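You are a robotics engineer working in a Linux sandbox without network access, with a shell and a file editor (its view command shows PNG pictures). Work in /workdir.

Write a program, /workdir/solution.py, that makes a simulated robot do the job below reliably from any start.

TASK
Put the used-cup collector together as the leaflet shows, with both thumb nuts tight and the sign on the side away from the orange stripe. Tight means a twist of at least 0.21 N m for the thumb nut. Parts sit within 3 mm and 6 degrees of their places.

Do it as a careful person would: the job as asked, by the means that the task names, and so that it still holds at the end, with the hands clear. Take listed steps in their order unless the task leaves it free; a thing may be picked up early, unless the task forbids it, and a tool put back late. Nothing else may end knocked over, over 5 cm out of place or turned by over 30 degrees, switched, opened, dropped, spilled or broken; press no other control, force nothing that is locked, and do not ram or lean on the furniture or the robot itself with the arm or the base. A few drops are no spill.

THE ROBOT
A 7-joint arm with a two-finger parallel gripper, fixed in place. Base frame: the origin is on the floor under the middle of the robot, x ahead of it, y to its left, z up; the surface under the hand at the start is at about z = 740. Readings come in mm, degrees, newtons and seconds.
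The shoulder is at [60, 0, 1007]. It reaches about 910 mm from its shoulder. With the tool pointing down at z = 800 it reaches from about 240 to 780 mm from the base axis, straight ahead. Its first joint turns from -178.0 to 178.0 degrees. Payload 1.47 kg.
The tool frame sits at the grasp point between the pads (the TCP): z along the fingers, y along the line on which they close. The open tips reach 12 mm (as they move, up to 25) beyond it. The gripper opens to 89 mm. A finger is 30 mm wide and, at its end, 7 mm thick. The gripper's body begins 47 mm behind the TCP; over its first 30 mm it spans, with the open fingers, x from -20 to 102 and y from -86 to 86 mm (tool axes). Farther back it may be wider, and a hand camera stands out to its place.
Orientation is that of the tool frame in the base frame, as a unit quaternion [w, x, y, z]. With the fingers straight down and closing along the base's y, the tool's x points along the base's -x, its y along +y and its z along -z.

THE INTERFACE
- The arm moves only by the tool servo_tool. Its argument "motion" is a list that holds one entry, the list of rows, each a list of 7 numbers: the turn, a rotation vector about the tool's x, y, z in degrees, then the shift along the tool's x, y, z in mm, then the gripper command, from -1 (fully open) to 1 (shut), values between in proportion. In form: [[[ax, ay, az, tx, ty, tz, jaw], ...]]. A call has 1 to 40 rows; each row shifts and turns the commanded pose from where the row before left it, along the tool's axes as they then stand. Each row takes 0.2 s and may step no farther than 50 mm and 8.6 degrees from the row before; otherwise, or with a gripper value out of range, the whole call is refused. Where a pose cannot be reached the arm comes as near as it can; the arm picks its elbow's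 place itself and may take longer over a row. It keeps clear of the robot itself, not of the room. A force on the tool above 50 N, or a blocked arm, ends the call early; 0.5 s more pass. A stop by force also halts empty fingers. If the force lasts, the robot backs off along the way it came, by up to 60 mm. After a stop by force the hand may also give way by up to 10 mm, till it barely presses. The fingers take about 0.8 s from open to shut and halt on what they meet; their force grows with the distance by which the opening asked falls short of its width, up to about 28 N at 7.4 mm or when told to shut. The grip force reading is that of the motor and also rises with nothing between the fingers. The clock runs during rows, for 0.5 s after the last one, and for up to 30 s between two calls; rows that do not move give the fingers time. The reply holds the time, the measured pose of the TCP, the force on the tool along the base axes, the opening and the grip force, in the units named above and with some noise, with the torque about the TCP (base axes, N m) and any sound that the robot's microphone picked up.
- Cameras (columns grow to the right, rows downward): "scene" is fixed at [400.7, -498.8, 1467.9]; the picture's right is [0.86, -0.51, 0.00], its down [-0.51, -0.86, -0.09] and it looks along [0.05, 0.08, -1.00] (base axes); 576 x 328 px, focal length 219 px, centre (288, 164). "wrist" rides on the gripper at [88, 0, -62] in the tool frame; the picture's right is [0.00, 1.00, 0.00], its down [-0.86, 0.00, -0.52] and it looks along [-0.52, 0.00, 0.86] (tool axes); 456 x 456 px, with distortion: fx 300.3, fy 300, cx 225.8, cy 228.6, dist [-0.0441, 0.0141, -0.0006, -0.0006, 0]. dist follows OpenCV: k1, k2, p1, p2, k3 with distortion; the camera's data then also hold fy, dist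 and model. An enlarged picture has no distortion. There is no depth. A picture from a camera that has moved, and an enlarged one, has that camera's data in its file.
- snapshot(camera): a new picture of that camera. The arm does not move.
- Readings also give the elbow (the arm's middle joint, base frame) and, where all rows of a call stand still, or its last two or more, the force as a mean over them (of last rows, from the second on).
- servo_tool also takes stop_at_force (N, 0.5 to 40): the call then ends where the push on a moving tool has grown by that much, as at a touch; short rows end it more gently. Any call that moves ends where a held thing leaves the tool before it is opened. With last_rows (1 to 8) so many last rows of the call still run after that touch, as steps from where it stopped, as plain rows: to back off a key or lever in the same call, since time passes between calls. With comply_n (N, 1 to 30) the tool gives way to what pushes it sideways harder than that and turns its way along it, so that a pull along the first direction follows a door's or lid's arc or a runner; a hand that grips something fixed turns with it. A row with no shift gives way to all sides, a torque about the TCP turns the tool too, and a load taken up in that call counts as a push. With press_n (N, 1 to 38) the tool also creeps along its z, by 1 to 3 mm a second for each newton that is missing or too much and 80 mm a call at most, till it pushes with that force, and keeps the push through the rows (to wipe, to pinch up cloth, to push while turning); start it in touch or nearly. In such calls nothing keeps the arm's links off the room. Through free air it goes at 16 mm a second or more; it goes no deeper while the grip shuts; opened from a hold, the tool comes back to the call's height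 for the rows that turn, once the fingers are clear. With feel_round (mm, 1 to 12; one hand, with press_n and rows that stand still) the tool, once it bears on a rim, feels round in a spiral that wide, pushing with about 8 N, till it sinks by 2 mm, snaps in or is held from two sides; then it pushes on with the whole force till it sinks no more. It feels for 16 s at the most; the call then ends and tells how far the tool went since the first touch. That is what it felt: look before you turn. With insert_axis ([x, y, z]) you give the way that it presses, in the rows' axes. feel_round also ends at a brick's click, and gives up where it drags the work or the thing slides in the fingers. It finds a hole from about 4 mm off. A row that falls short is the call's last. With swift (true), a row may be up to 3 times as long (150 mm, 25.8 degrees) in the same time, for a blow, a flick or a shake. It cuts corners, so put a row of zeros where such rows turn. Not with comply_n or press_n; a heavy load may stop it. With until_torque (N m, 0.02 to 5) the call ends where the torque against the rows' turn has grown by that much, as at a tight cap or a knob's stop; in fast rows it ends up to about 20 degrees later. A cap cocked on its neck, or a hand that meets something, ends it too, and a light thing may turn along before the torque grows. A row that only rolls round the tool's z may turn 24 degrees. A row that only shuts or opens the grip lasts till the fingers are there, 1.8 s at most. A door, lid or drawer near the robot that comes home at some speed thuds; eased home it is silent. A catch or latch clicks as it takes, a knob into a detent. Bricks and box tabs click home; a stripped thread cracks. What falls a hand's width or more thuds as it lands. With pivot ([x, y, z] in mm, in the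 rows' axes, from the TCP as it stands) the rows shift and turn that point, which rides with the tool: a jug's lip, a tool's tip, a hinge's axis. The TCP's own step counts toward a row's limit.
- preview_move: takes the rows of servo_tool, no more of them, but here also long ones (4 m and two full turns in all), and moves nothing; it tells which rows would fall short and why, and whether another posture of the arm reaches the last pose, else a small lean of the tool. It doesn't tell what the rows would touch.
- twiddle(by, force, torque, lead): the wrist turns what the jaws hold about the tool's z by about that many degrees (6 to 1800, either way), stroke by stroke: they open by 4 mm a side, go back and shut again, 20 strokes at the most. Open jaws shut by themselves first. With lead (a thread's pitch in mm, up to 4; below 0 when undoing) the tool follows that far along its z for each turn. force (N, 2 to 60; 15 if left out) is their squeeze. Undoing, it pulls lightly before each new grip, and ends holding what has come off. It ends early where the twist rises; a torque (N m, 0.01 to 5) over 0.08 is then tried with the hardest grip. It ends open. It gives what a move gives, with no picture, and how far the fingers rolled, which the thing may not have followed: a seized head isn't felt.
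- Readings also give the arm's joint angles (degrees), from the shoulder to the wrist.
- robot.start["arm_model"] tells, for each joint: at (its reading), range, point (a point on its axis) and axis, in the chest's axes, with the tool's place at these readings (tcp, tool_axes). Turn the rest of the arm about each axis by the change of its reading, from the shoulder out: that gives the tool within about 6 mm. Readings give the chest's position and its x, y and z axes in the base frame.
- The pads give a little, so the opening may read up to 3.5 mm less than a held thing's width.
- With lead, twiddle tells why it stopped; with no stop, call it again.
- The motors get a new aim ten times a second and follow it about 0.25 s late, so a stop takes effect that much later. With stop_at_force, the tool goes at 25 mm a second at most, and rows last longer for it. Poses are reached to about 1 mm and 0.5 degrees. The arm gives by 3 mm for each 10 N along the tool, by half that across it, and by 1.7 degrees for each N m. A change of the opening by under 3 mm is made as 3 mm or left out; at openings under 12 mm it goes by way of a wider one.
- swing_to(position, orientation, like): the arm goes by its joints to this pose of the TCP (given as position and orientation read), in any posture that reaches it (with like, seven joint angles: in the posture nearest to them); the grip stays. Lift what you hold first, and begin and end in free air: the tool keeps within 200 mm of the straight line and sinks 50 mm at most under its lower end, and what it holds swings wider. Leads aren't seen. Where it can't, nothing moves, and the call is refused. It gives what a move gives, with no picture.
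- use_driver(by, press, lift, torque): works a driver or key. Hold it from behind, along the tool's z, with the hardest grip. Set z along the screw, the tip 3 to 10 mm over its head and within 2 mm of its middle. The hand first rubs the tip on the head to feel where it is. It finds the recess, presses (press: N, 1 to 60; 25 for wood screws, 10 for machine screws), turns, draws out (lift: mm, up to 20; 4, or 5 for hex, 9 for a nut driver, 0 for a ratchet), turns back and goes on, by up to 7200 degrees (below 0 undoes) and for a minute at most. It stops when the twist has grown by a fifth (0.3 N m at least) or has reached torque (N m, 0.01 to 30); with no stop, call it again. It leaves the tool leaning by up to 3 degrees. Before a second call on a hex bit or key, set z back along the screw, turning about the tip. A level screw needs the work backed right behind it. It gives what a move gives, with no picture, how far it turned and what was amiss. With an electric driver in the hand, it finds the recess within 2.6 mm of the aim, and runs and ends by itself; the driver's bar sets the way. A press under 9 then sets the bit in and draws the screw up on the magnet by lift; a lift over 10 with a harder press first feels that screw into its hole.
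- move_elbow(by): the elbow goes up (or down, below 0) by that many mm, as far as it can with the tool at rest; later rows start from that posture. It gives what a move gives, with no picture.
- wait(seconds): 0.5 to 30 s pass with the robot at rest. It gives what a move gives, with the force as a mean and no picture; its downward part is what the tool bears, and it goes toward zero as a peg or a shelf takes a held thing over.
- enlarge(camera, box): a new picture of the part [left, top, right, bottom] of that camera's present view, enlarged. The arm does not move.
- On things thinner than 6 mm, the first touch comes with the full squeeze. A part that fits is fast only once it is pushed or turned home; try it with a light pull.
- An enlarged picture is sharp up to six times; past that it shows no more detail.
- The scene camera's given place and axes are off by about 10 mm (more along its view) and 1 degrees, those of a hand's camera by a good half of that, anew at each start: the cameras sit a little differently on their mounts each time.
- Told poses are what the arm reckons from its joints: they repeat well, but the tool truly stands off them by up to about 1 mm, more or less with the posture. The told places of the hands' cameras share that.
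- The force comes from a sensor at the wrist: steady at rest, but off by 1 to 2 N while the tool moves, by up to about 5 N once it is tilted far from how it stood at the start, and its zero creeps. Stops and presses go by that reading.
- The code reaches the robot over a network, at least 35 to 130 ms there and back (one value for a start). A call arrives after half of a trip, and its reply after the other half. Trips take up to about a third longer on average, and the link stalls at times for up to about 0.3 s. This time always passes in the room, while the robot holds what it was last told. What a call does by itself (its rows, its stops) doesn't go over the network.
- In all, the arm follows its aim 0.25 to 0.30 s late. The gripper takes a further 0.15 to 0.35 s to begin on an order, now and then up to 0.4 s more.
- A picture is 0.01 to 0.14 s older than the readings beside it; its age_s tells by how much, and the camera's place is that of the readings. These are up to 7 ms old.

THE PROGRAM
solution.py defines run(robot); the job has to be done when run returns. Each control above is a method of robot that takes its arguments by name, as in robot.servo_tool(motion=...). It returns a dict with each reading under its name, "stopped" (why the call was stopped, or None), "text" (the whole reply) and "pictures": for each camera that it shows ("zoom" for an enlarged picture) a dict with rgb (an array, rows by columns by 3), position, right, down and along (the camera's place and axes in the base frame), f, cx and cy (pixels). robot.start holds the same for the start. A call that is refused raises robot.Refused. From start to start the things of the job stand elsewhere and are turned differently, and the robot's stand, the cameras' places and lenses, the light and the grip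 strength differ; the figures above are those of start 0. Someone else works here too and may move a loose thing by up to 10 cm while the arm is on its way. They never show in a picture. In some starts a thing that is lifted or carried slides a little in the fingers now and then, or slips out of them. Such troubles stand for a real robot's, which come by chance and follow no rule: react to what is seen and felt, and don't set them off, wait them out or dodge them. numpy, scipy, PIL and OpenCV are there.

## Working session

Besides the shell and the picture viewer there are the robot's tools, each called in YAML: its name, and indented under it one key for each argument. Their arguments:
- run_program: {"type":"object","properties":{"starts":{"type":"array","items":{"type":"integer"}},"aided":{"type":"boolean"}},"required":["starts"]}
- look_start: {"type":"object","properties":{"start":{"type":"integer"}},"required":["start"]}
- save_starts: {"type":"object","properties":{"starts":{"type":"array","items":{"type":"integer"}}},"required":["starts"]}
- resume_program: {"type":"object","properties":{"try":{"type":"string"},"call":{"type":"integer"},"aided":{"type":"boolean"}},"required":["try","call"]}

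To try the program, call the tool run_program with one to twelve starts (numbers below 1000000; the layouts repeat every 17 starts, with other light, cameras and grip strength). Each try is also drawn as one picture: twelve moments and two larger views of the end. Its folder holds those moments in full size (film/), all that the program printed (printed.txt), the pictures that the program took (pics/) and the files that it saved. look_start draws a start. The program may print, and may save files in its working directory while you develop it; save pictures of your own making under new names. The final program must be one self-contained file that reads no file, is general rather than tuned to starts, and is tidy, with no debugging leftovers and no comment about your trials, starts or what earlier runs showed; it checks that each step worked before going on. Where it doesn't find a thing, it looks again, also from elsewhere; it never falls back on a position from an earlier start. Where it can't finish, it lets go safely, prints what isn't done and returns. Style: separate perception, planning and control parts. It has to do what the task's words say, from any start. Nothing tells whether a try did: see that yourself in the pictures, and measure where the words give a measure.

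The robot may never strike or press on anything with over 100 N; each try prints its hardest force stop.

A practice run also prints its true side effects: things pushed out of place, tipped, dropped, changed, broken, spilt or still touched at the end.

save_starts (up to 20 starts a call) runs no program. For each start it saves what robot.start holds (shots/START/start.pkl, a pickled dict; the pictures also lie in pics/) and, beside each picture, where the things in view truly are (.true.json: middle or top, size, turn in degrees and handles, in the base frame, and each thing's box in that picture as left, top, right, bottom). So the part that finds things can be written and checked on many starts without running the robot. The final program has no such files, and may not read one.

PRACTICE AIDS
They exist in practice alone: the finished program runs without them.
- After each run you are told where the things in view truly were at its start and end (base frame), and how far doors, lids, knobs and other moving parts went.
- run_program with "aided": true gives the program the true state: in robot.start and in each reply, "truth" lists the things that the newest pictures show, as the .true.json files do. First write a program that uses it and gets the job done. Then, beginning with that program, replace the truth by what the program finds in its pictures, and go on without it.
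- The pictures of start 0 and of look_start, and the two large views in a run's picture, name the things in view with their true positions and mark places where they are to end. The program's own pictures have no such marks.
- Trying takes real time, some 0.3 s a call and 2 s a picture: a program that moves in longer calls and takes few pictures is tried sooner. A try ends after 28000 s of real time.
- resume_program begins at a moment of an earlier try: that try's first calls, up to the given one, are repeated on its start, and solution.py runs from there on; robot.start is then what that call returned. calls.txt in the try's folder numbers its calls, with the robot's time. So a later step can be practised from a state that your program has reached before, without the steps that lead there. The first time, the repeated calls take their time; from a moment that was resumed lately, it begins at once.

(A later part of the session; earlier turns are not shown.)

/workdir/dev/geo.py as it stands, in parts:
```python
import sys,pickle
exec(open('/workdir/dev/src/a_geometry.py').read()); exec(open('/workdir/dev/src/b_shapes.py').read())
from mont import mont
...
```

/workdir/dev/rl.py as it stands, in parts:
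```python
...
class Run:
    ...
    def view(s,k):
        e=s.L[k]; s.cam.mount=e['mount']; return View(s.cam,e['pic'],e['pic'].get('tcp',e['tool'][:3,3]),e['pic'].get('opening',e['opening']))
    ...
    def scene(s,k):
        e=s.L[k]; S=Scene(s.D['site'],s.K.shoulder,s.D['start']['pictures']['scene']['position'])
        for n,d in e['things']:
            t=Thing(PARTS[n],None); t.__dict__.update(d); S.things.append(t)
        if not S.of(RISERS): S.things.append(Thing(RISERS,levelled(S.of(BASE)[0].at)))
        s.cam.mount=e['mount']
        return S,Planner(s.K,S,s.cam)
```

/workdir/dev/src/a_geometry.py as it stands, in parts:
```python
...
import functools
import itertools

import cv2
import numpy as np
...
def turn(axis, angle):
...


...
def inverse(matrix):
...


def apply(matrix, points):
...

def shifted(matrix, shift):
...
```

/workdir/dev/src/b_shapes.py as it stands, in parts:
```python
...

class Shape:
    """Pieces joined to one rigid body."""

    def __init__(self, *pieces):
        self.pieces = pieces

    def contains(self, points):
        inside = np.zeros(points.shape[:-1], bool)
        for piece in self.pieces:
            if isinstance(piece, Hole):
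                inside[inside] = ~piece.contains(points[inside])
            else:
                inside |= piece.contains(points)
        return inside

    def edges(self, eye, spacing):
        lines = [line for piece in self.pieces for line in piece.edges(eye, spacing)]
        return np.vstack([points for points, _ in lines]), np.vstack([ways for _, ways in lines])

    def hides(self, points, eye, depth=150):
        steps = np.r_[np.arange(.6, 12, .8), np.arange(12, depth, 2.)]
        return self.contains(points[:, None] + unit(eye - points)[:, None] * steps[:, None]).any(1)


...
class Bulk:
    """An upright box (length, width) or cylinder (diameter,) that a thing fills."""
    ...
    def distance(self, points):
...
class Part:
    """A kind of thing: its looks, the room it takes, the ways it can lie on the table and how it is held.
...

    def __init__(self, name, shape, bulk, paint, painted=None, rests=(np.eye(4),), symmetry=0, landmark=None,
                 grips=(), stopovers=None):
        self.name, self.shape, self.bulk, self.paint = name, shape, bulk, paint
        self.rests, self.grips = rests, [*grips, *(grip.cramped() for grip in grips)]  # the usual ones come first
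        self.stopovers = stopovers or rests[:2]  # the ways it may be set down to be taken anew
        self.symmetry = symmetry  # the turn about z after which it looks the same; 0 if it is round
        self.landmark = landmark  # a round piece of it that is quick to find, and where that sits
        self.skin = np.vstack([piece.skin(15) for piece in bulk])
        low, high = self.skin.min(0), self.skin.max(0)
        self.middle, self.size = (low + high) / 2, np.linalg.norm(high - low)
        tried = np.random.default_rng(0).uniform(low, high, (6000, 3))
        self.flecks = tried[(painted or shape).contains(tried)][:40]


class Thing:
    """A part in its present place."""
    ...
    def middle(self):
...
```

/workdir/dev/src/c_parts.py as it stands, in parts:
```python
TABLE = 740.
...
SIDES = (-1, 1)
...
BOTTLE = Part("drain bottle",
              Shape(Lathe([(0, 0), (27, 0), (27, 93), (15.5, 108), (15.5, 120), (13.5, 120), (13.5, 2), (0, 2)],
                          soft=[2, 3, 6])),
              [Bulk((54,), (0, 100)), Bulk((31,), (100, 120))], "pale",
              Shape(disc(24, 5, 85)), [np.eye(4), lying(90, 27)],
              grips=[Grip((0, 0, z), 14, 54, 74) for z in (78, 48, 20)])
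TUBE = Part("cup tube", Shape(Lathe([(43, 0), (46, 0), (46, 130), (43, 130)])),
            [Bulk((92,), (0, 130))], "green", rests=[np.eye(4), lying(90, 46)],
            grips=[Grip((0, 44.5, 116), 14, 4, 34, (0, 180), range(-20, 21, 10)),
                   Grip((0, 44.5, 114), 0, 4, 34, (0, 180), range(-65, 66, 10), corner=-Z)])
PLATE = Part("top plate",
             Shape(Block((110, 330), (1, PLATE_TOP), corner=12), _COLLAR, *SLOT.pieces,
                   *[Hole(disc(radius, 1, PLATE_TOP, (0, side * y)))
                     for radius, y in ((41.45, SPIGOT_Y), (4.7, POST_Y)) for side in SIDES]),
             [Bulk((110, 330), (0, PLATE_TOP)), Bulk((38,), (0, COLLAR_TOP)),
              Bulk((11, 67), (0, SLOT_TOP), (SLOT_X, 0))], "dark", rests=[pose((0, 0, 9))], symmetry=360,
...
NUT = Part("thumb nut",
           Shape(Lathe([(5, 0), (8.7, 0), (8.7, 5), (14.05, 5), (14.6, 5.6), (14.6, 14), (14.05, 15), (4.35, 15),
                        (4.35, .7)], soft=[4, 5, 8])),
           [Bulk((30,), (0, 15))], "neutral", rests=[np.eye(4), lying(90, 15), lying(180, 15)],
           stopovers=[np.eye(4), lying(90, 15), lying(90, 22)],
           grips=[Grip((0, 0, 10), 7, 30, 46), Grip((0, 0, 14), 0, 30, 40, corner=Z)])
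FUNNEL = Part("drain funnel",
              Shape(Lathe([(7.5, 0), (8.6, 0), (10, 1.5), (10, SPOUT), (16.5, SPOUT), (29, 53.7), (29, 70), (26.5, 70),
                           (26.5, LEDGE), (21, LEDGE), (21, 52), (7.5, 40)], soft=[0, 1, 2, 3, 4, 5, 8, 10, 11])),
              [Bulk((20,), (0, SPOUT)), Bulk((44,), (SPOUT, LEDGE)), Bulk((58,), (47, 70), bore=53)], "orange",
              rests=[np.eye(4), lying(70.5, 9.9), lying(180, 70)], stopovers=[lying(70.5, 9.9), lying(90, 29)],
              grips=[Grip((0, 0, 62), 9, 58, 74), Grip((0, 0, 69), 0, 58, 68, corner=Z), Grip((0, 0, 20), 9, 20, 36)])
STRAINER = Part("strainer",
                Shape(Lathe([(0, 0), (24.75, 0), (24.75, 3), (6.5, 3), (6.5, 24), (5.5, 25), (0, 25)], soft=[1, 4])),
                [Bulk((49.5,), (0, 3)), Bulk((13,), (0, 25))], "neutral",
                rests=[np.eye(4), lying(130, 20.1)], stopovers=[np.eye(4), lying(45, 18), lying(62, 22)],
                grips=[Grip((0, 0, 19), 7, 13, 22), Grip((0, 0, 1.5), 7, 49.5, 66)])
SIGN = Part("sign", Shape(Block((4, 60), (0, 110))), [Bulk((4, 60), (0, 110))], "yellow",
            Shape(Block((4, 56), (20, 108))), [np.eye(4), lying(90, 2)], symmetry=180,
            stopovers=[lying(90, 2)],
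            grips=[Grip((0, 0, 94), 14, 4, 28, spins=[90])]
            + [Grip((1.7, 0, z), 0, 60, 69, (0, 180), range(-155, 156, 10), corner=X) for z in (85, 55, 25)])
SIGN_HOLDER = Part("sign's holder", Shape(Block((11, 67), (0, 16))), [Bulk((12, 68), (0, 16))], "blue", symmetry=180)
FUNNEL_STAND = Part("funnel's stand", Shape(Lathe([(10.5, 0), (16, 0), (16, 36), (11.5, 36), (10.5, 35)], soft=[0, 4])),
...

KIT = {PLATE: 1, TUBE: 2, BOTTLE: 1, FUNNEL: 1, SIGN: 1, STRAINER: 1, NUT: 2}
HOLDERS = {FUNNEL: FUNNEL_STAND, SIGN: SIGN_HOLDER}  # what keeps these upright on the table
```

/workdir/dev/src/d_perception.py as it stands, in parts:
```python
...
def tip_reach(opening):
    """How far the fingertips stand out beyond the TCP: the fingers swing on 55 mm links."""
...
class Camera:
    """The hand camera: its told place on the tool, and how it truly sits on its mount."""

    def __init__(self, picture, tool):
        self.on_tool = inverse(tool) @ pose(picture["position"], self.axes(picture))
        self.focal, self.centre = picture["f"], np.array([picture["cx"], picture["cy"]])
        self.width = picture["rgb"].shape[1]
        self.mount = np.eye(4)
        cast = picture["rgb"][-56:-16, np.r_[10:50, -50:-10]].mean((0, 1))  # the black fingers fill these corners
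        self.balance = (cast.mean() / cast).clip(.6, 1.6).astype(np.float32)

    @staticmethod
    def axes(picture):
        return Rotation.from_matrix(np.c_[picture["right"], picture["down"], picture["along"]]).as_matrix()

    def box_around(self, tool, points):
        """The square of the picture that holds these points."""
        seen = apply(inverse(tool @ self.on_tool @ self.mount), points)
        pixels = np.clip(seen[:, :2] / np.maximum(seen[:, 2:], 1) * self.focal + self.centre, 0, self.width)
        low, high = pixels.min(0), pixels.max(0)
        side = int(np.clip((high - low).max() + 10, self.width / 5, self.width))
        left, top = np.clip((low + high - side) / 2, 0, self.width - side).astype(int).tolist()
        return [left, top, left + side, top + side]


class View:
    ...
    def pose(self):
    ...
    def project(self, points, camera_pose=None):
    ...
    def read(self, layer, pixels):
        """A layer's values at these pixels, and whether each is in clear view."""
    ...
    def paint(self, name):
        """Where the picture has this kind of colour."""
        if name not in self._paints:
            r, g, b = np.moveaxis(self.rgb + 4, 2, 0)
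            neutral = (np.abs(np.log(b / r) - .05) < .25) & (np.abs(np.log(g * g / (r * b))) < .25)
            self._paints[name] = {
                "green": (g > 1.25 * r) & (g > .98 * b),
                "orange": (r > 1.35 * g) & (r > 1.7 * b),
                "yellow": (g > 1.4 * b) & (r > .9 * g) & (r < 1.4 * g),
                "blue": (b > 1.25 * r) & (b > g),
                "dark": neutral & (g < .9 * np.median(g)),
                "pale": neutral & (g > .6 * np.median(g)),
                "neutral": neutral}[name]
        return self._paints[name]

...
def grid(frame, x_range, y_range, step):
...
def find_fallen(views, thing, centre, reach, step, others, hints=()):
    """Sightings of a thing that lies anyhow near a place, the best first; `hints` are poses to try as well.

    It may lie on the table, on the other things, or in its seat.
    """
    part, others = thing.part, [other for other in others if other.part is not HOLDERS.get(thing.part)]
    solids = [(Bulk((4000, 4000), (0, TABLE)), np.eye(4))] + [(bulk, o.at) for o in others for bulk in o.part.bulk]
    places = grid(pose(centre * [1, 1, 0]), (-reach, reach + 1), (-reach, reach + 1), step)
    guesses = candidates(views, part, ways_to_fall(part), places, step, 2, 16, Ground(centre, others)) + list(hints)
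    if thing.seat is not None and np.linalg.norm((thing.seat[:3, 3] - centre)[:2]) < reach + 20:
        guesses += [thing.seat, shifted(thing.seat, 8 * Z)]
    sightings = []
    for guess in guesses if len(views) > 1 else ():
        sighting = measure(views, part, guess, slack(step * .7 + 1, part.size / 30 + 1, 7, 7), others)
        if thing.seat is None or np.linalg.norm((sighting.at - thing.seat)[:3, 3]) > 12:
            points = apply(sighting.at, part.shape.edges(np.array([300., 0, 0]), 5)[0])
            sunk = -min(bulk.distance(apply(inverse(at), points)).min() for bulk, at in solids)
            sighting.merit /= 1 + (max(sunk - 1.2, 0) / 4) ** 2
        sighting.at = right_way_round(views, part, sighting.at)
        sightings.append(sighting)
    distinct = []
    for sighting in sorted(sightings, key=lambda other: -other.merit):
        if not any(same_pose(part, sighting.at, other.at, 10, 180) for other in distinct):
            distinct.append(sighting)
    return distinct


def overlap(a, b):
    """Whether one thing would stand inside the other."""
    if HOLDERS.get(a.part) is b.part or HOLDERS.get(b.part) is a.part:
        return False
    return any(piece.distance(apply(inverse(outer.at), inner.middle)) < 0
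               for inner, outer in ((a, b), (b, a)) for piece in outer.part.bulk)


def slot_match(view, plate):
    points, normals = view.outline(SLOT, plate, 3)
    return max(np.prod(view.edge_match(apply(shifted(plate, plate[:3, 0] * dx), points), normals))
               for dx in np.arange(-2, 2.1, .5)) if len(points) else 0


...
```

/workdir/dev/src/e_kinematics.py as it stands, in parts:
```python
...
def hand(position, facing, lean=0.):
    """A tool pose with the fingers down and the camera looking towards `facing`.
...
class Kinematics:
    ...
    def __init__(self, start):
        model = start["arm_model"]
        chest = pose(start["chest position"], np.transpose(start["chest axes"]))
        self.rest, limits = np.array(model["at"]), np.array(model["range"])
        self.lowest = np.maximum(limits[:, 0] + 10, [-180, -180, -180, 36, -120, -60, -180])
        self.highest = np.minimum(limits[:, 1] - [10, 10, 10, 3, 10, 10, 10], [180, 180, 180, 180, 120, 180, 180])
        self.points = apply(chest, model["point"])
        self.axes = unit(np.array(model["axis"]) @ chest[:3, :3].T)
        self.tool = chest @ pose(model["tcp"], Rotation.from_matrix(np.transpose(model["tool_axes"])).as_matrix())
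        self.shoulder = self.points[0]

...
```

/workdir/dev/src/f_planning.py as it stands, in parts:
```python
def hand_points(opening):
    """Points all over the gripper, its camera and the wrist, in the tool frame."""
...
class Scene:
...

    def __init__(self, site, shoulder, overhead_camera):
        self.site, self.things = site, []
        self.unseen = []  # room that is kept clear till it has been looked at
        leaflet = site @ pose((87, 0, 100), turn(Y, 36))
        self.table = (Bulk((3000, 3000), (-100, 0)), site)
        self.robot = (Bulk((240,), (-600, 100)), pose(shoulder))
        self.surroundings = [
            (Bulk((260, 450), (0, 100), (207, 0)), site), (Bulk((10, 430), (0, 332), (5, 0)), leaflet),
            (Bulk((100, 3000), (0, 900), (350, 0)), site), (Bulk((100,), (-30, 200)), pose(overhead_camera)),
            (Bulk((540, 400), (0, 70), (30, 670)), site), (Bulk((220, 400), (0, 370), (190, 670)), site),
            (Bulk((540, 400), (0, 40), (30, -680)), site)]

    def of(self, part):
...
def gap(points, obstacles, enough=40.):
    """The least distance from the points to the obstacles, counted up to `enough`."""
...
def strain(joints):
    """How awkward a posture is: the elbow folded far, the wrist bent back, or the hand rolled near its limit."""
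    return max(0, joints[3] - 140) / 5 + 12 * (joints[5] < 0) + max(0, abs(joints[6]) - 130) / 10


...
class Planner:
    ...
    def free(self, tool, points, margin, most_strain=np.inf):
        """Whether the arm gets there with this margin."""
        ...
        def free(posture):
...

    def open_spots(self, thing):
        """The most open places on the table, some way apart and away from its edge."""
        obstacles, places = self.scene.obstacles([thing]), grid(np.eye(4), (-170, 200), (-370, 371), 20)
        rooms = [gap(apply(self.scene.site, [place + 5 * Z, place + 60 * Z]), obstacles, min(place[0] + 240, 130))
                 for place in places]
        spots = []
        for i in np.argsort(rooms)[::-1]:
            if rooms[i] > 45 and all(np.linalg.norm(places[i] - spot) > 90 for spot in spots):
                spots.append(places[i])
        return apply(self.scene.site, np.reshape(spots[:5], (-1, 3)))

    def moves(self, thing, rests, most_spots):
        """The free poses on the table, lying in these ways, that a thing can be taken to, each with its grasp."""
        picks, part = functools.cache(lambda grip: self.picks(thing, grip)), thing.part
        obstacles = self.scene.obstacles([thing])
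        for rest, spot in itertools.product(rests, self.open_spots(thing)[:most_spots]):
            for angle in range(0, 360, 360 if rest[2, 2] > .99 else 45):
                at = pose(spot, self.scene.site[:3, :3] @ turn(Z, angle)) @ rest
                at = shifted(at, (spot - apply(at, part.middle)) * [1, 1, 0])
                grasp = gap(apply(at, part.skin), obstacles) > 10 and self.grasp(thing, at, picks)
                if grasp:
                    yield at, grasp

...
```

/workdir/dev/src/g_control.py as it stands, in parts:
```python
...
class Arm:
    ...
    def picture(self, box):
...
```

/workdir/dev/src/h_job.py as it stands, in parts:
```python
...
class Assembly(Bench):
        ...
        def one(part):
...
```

```bash
cd /workdir/dev; python - <<'EOF'
def edit(p,*pairs):
    s=open(p).read()
    for a,b in pairs:
        if isinstance(a,tuple):
            i=s.index(a[0]); j=s.index(a[1],i) if a[1] else len(s); s=s[:i]+b+s[j:]
        else:
            assert a in s,(p,a); s=s.replace(a,b)
    open(p,'w').write(s)
open('ed.py','w').write('''def edit(p,*pairs):
    p='/workdir/dev/src/'+p if not p.startswith('/') else p
    s=open(p).read()
    for a,b in pairs:
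        if isinstance(a,tuple):
            i=s.index(a[0]); j=s.index(a[1],i) if a[1] else len(s); s=s[:i]+b+s[j:]
        else:
            assert a in s,(p,a); s=s.replace(a,b)
    open(p,'w').write(s)
''')
edit('src/a_geometry.py',("import itertools\n","import itertools\nimport re\n"))
edit('src/b_shapes.py',
('class Shape:\n','''class Placed:
    """A shape at a pose, as a piece of a larger one."""

    def __init__(self, shape, at):
        self.shape, self.at, self.back = shape, at, inverse(at)

    def contains(self, points):
        return self.shape.contains(apply(self.back, points))

    def edges(self, eye, spacing):
        points, ways = self.shape.edges(apply(self.back, eye), spacing)
        yield apply(self.at, points), ways @ self.at[:3, :3].T


class Shape:
'''),
("    def __init__(self, name, shape, bulk, paint, painted=None,","    def __init__(self, name, shape, bulk, paint=None, painted=None,"),
("        self.flecks = tried[(painted or shape).contains(tried)][:40]\n","        self.flecks = tried[(painted or shape).contains(tried)][:40] if paint else tried[:0]  # points that show its paint\n"),
)
edit('src/c_parts.py',
(('SIGN_HOLDER = ',None),'''
KIT = {PLATE: 1, TUBE: 2, BOTTLE: 1, FUNNEL: 1, SIGN: 1, STRAINER: 1, NUT: 2}

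# What is built onto the work table, as seen from the base's place: the risers for the plate, a stand for the funnel,
# the holder of the sign, and the leaflet's stand and board.
HOLDER_DEPTH = 16.
FITTINGS = Part("fittings", None,
                [Bulk((114, 10), (0, 9), (-165, side * 125)) for side in SIDES]
                + [Bulk((34,), (0, 36), (5, -335), bore=22), Bulk((260, 450), (0, 100), (207, 0))]
                + [Bulk((3.5, 68), (0, HOLDER_DEPTH), (-95 + side * 4.5, -335)) for side in SIDES])
LEAFLET = Part("leaflet", None, [Bulk((10, 430), (0, 332), (5, 0))])
LEAFLET_AT = pose((87, 0, 100), turn(Y, 36))

'''))
edit('src/d_perception.py',
(("        cast = picture[","    @staticmethod"),"        self.balance = np.ones(3, np.float32)  # gains that take out the colour cast\n\n"),
("    def box_around(self",'''    def set_balance(self, view, grey_points):
        cast = np.median(view.read(view.rgb / self.balance + 4, view.project(grey_points))[0], 0)
        self.balance = (cast.mean() / cast).clip(.8, 1.25).astype(np.float32)

    def box_around(self'''),
("neutral = (np.abs(np.log(b / r) - .05) < .25)","neutral = (np.abs(np.log(b / r)) < .28)"),
('''                "blue": (b > 1.25 * r) & (b > g),\n''',''),
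("    part, others = thing.part, [other for other in others if other.part is not HOLDERS.get(thing.part)]\n","    part = thing.part\n"),
(("def overlap(","def slot_match("),'''def overlap(thing, other):
    """Whether a thing would stand inside another, or a loose one inside it."""
    return any(piece.distance(apply(inverse(outer.at), inner.middle)) < 0
               for inner, outer in [(thing, other), (other, thing)][:1 + other.loose] for piece in outer.part.bulk)


'''),
)
edit('src/e_kinematics.py',("[-180, -180, -180, 36, -120, -60, -180]","[-180, -50, -180, 36, -120, -60, -180]"))
edit('src/f_planning.py',
(("    def __init__(self, site, shoulder","    def of("),'''    def __init__(self, site, shoulder):
        self.site, self.things = site, [Thing(FITTINGS, site), Thing(LEAFLET, site @ LEAFLET_AT)]
        self.unseen = []  # room that is kept clear till it has been looked at
        self.table = (Bulk((3000, 3000), (-100, 0)), site)
        self.robot = (Bulk((240,), (-600, 100)), pose(shoulder))
        self.surroundings = [  # the wall, and what is on the neighbouring tables
            (Bulk((100, 3000), (0, 900), (350, 0)), site), (Bulk((540, 400), (0, 70), (30, 670)), site),
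            (Bulk((220, 400), (0, 370), (190, 670)), site), (Bulk((540, 400), (0, 40), (30, -680)), site)]

'''),
('''    """How awkward a posture is: the elbow folded far, the wrist bent back, or the hand rolled near its limit."""
    return max(0, joints[3] - 140) / 5 + 12 * (joints[5] < 0) + max(0, abs(joints[6]) - 130) / 10''',
'''    """How awkward a posture is: the arm drawn back or folded far, the wrist bent back, or the hand rolled far."""
    return (max(0, -35 - joints[1]) / 2 + max(0, joints[3] - 140) / 5 + 12 * (joints[5] < 0)
            + max(0, abs(joints[6]) - 130) / 10)'''),
(("    def open_spots(","    def moves("),'''    def openness(self, place, obstacles):
        """How much room there is around and above a place on the table, and to the table's edges."""
        x, y, _ = apply(inverse(self.scene.site), place)
        return gap(np.array([[*place[:2], TABLE + z] for z in (5, 50, 110)]), obstacles, min(x + 240, 470 - abs(y), 130))

    def open_spots(self, thing):
        """The most open places on the table, some way apart."""
        obstacles, places = self.scene.obstacles([thing]), grid(self.scene.site, (-170, 200), (-370, 371), 20)
        rooms, spots = [self.openness(place, obstacles) for place in places], []
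        for i in np.argsort(rooms)[::-1]:
            if rooms[i] > 45 and all(np.linalg.norm(places[i] - spot) > 90 for spot in spots):
                spots.append(places[i])
        return spots

'''))
s=open('src/f_planning.py').read()
s+='''
    def nudge(self, thing):
        """The first and last tool pose of a push with the shut fingers that takes a thing into more open room."""
        obstacles, points, skin = self.scene.obstacles([thing]), hand_points(0), thing.skin
        body, least = [(bulk, thing.at) for bulk in thing.part.bulk], min(gap(skin, obstacles), 0) - 2
        pushes, whim = [], np.random.default_rng(len(thing.tried))
        for angle in range(0, 360, 20):
            way = turn(Z, angle) @ X
            for length in itertools.takewhile(lambda d: gap(skin + d * way, obstacles) > least, range(10, 71, 10)):
                room = self.openness(thing.middle + length * way, obstacles)
                if length > 20 and room > min(self.openness(thing.middle, obstacles), 40):
                    pushes.append((room + whim.normal(0, 5), angle, length))
        tilts = [np.eye(3)] + [turn(turn(Z, a) @ X, tilt) for tilt in (20, 40) for a in range(0, 360, 45)]
        for angle, length in dict(push[1:] for push in sorted(pushes, reverse=True)[::-1]).items().__reversed__():
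            way = turn(Z, angle) @ X
            for tilt, facing in itertools.product(tilts, (90, 270, 60, 120, 240, 300, 0, 180)):
                tool = pose(rotation=tilt) @ hand((0, 0, 0), angle + facing)
                tool = shifted(tool, thing.middle - apply(tool, (tip_reach(0) - 4) * Z))
                tool = shifted(tool, (max(skin[:, 2].min() + 2, thing.middle[2] - 10) - apply(tool, points)[:, 2].min()) * Z)
                while (clear := gap(apply(tool, points), body)) < 5:
                    tool = shifted(tool, -max(5.5 - clear, 1) * way)
                path = [shifted(tool, d * way) for d in range(0, length + 6, 5)]
                above = [shifted(t, z * Z) for t in (tool, path[-1]) for z in (20, 50)]
                if (all(gap(apply(t, points), obstacles) > 2 for t in path + above)
                        and all(gap(apply(t, points), body) > 2 for t in above[:2])
                        and all(self.free(t, points[:1], 1) for t in (tool, above[1], above[3]))):
                    return tool, path[-1]
        return None
'''
open('src/f_planning.py','w').write(s)
EOF
grep -n "HOLDERS\|RISERS\|FUNNEL_STAND\|SIGN_HOLDER\|Scene(" src/*.py *.py | grep -v "^t[0-9]*[0-689]b*.py\|^t1[0-9].py" | cut -c1-140
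```

```text
src/h_job.py:88:                    self.scene = Scene(site, self.kinematics.shoulder, self.start["pictures"]["scene"]["position"])
src/h_job.py:111:        self.scene.things.append(Thing(RISERS, levelled(self.base.at)))
src/h_job.py:113:        for part, holder in HOLDERS.items():
src/h_job.py:193:            for holder in self.scene.of(HOLDERS.get(thing.part)):
src/h_job.py:339:        holders = self.scene.of(HOLDERS.get(self.held.part))
dbg.py:66:    job.scene = Scene(D['site'], job.kinematics.shoulder, D['start']['pictures']['scene']['position']); job.planner = Planner(job.
dbg.py:72:    if not job.scene.of(RISERS): job.scene.things.append(Thing(RISERS, levelled(job.base.at)))
rl.py:11:        e=s.L[k]; S=Scene(s.D['site'],s.K.shoulder,s.D['start']['pictures']['scene']['position'])
rl.py:14:        if not S.of(RISERS): S.things.append(Thing(RISERS,levelled(S.of(BASE)[0].at)))
t7.py:6:    S=Scene(B,K.shoulder,s['pictures']['scene']['position']); S.things=[Thing(BASE,B),Thing(RISERS,B),Thing(SIGN_HOLDER,B@pose((-95,
t7.py:11:                at=pose([*t['centre'][:2],740],turn(Z,{0:heading(B[:3,0])-60,5:-125,12:100}[n]))@p.rests[1]; at=shifted(at,(np.arra
t7.py:12:            elif p is FUNNEL: S.things.append(Thing(FUNNEL_STAND,at))
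```

```bash
cd /workdir/dev; wc -l src/*.py dbg.py rl.py t7.py t14.py x.py; cat src/a_geometry.py src/b_shapes.py
```

```text
    94 src/a_geometry.py
   221 src/b_shapes.py
    85 src/c_parts.py
   462 src/d_perception.py
    55 src/e_kinematics.py
   289 src/f_planning.py
    89 src/g_control.py
   519 src/h_job.py
    81 dbg.py
    16 rl.py
    31 t7.py
    31 t14.py
    29 x.py
  2002 total
"""Assembles the used-cup collector as its leaflet shows.

Lengths are in mm and angles in degrees. A pose is a 4 x 4 matrix.

  geometry    small helpers for poses
  parts       what the parts look like and where they belong
  perception  finds and measures parts in the hand camera's pictures
  planning    arm postures, free paths and grasps
  control     moves the arm and the gripper
  the job     the leaflet's steps, each one checked
"""
import copy
import functools
import itertools
import re

import cv2
import numpy as np
from scipy.optimize import least_squares
from scipy.spatial.transform import Rotation


# ============================================================================
# Geometry
# ============================================================================

X, Y, Z = np.eye(3)


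def unit(v):
    v = np.asarray(v, float)
    return v / np.maximum(np.linalg.norm(v, axis=-1, keepdims=True), 1e-12)


def turn(axis, angle):
    return Rotation.from_rotvec(unit(axis) * angle, degrees=True).as_matrix()


def turn_vector(rotation):
    return Rotation.from_matrix(rotation).as_rotvec(degrees=True)


def turn_between(a, b):
    """The smallest rotation that takes direction a to direction b."""
    axis = np.cross(a, b)
    return turn(axis if np.linalg.norm(axis) > 1e-9 else np.cross(a, [.6, .8, 0]), angle_between(a, b))


def angle_between(a, b):
    return np.degrees(np.arccos(np.clip(unit(a) @ unit(b), -1, 1)))


def heading(v):
    return np.degrees(np.arctan2(v[1], v[0]))


def wrap(angle):
    return (angle + 180) % 360 - 180


def pose(position=(0, 0, 0), rotation=np.eye(3)):
    matrix = np.eye(4)
    matrix[:3, :3], matrix[:3, 3] = rotation, position
    return matrix


def twist(values):
    """The pose made of a shift and a rotation vector, six numbers in all."""
    return pose(values[:3], Rotation.from_rotvec(values[3:], degrees=True).as_matrix())


def twist_of(matrix):
    return np.r_[matrix[:3, 3], turn_vector(matrix[:3, :3])]


def inverse(matrix):
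    return pose(-matrix[:3, :3].T @ matrix[:3, 3], matrix[:3, :3].T)


def apply(matrix, points):
    return np.asarray(points, float) @ matrix[:3, :3].T + matrix[:3, 3]


def shifted(matrix, shift):
    return pose(matrix[:3, 3] + shift, matrix[:3, :3])


def between(a, b, share):
    return a @ twist(share * twist_of(inverse(a) @ b))


HALF_TURN = pose(rotation=turn(Z, 180))


# ============================================================================
# Parts
# ============================================================================

def _line(a, b, spacing):
    count = np.linalg.norm(b - a) / spacing
    count = int(np.clip(max(count, min(4 * count, 8)), 1, 120))  # short edges get more than their share
    steps = (np.arange(count)[:, None] + .5) / count
    return a + steps * (b - a), np.tile(unit(b - a), (count, 1))


class Lathe:
    """A body turned about an upright axis, from its closed (radius, height) profile."""
    CELL = .1

    def __init__(self, profile, at=(0, 0), soft=()):
        self.profile, self.at, self.soft = np.array(profile, float), np.r_[at, 0.], soft
        self.low = self.profile.min(0) - 1
        cells = np.round((self.profile - self.low) / self.CELL).astype(np.int32)
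        cells[self.profile[:, 0] == 0, 0] = 0
        self.section = np.zeros(cells.max(0)[::-1] + 10, np.uint8)
        cv2.fillPoly(self.section, [cells], 1)
        self.section = cv2.erode(self.section, np.ones((5, 5), np.uint8)) > 0

    def contains(self, points):
        p = points - self.at
        column = (np.hypot(p[..., 0], p[..., 1]) - self.low[0]) / self.CELL
        row = (p[..., 2] - self.low[1]) / self.CELL
        rows, columns = self.section.shape
        return self.section[np.clip(row, 0, rows - 1).astype(int), np.clip(column, 0, columns - 1).astype(int)]

    def edges(self, eye, spacing):
        """Its sharp rims, and its flanks and soft rims where they outline it for the eye."""
        eye = eye - self.at
        steps = np.roll(self.profile, -1, 0) - self.profile
        for i, (r, z) in enumerate(self.profile):
            if r == 0:
                continue
            a = np.linspace(0, 2 * np.pi, int(np.clip(2 * np.pi * r / spacing, 10, 200)), endpoint=False)
            if i in self.soft:
                sight = np.c_[np.full(len(a), z - eye[2]), eye[0] * np.cos(a) + eye[1] * np.sin(a) - r]
                a = a[(sight @ steps[i - 1]) * (sight @ steps[i]) < 0]
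            yield (self.at + np.c_[r * np.cos(a), r * np.sin(a), np.full(len(a), z)],
                   np.c_[-np.sin(a), np.cos(a), 0 * a])
            widening, rise = steps[i]
            if rise > 1.6:
                cosine = (r + (eye[2] - z) * widening / rise) / max(np.hypot(*eye[:2]), 1e-6)
                for side in (-1, 1) if abs(cosine) < .95 else ():
                    a = np.arctan2(eye[1], eye[0]) + side * np.arccos(cosine)
                    out = np.array([np.cos(a), np.sin(a), 0])
                    foot = self.at + r * out + z * Z
                    yield _line(foot, foot + widening * out + rise * Z, spacing)


class Block:
    """A box whose upright corners may be rounded."""

    def __init__(self, size, heights, at=(0, 0), corner=0.):
        self.half = np.r_[size, heights[1] - heights[0]] / 2
        self.middle, self.corner = np.r_[at, np.mean(heights)], corner

    def contains(self, points, margin=.2):
        out = np.abs(points - self.middle) - (self.half - margin)
        rounded = np.hypot(*np.moveaxis(np.maximum(out[..., :2] + self.corner, 0), -1, 0))
        return (rounded <= self.corner) & (out[..., 2] < 0)

    def edges(self, eye, spacing):
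        for along in range(2 if self.corner else 3):
            reach = np.eye(3)[along] * (self.half[along] - self.corner)
            for signs in itertools.product((-1, 1), repeat=2):
                middle = self.middle + np.insert(signs, along, 0) * self.half
                yield _line(middle - reach, middle + reach, spacing)


class Hole:
    """A piece that is cut out of the others."""

    def __init__(self, piece):
        self.piece, self.edges = piece, piece.edges

    def contains(self, points):
        return np.any([self.piece.contains(points + shift) for shift in .5 * np.r_[np.eye(3), -np.eye(3)]], 0)


class Placed:
    """A shape at a pose, as a piece of a larger one."""

    def __init__(self, shape, at):
        self.shape, self.at, self.back = shape, at, inverse(at)

    def contains(self, points):
        return self.shape.contains(apply(self.back, points))

    def edges(self, eye, spacing):
        points, ways = self.shape.edges(apply(self.back, eye), spacing)
        yield apply(self.at, points), ways @ self.at[:3, :3].T


class Shape:
    """Pieces joined to one rigid body."""

    def __init__(self, *pieces):
        self.pieces = pieces

    def contains(self, points):
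        inside = np.zeros(points.shape[:-1], bool)
        for piece in self.pieces:
            if isinstance(piece, Hole):
                inside[inside] = ~piece.contains(points[inside])
            else:
                inside |= piece.contains(points)
        return inside

    def edges(self, eye, spacing):
        lines = [line for piece in self.pieces for line in piece.edges(eye, spacing)]
        return np.vstack([points for points, _ in lines]), np.vstack([ways for _, ways in lines])

    def hides(self, points, eye, depth=150):
        steps = np.r_[np.arange(.6, 12, .8), np.arange(12, depth, 2.)]
        return self.contains(points[:, None] + unit(eye - points)[:, None] * steps[:, None]).any(1)


def disc(radius, low, high, at=(0, 0)):
    return Lathe([(0, low), (radius, low), (radius, high), (0, high)], at)


class Bulk:
    """An upright box (length, width) or cylinder (diameter,) that a thing fills."""

    def __init__(self, size, heights, at=(0, 0), bore=0):
        self.round, self.bore = len(size) == 1, bore
        self.half = np.array([size[0], size[-1], heights[1] - heights[0]]) / 2
        self.middle = np.r_[at, np.mean(heights)]

    def distance(self, points):
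        out = np.abs(points - self.middle)
        if self.round:
            radius = np.hypot(out[..., 0], out[..., 1])
            across = np.maximum(radius - self.half[0], self.bore / 2 - radius if self.bore else -np.inf)
            out = np.stack([across, out[..., 2] - self.half[2]], -1)
        else:
            out = out - self.half
        return np.linalg.norm(np.maximum(out, 0), axis=-1) + np.minimum(out.max(-1), 0)

    def skin(self, spacing):
        """Points on its surface."""
        x, y, z = (np.linspace(-h, h, int(2 * h / spacing) + 2) for h in self.half)
        if self.round:
            a = np.linspace(0, 2 * np.pi, max(16, 4 * int(1.6 * self.half[0] / spacing)), endpoint=False)
            points = [(self.half[0] * np.cos(b), self.half[0] * np.sin(b), h) for b in a for h in z]
        else:
            points = [p for p in itertools.product(x, y, z) if (np.abs(p) >= self.half - 1e-6).any()]
        return self.middle + np.array(points)


class Grip:
    """A way to hold a part: the fingers close on `point`, which lies `bite` behind their tips.

    With `corner`, a direction, it is the fingertips' foremost corner that way that goes to the point.
    """

    def __init__(self, point, bite, width, opening, spins=(0,), leans=range(-140, 141, 10), corner=None):
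        self.point, self.bite, self.width, self.opening = np.array(point, float), bite, width, opening
        self.spins, self.leans, self.corner, self.offsets = spins, leans, corner, (0,)

    def cramped(self):
        """The same grip for tight places: the fingers are less open, and may be set off to one side."""
        grip = copy.copy(self)
        grip.opening = max(self.width + 7, 14)
        grip.offsets = (0, -9, 9) if self.corner is None and not self.point[1] else (0,)
        return grip


class Part:
    """A kind of thing: its looks, the room it takes, the ways it can lie on the table and how it is held.

    Its frame has the origin under its middle and z up, as it stands in the collector.
    """

    def __init__(self, name, shape, bulk, paint=None, painted=None, rests=(np.eye(4),), symmetry=0, landmark=None,
                 grips=(), stopovers=None):
        self.name, self.shape, self.bulk, self.paint = name, shape, bulk, paint
        self.rests, self.grips = rests, [*grips, *(grip.cramped() for grip in grips)]  # the usual ones come first
        self.stopovers = stopovers or rests[:2]  # the ways it may be set down to be taken anew
        self.symmetry = symmetry  # the turn about z after which it looks the same; 0 if it is round
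        self.landmark = landmark  # a round piece of it that is quick to find, and where that sits
        self.skin = np.vstack([piece.skin(15) for piece in bulk])
        low, high = self.skin.min(0), self.skin.max(0)
        self.middle, self.size = (low + high) / 2, np.linalg.norm(high - low)
        tried = np.random.default_rng(0).uniform(low, high, (6000, 3))
        self.flecks = tried[(painted or shape).contains(tried)][:40] if paint else tried[:0]  # points that show its paint


class Thing:
    """A part in its present place."""

    def __init__(self, part, at):
        self.part, self.at = part, at
        self.loose = bool(part.grips)  # it is still to be fitted
        self.doubtful = False          # it may lie otherwise than `at` says
        self.source = at               # where it was last picked up
        self.seat = None               # where it is to go
        self.tried = []                # the tool poses from which taking it came to nothing

    @property
    def middle(self):
        return apply(self.at, self.part.middle)

    @property
    def skin(self):
        return apply(self.at, self.part.skin)

    @property
    def upright(self):
        return self.at[2, 2] > .97


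def lying(tilt, height):
    return pose((0, 0, height), turn(Y, tilt))
```

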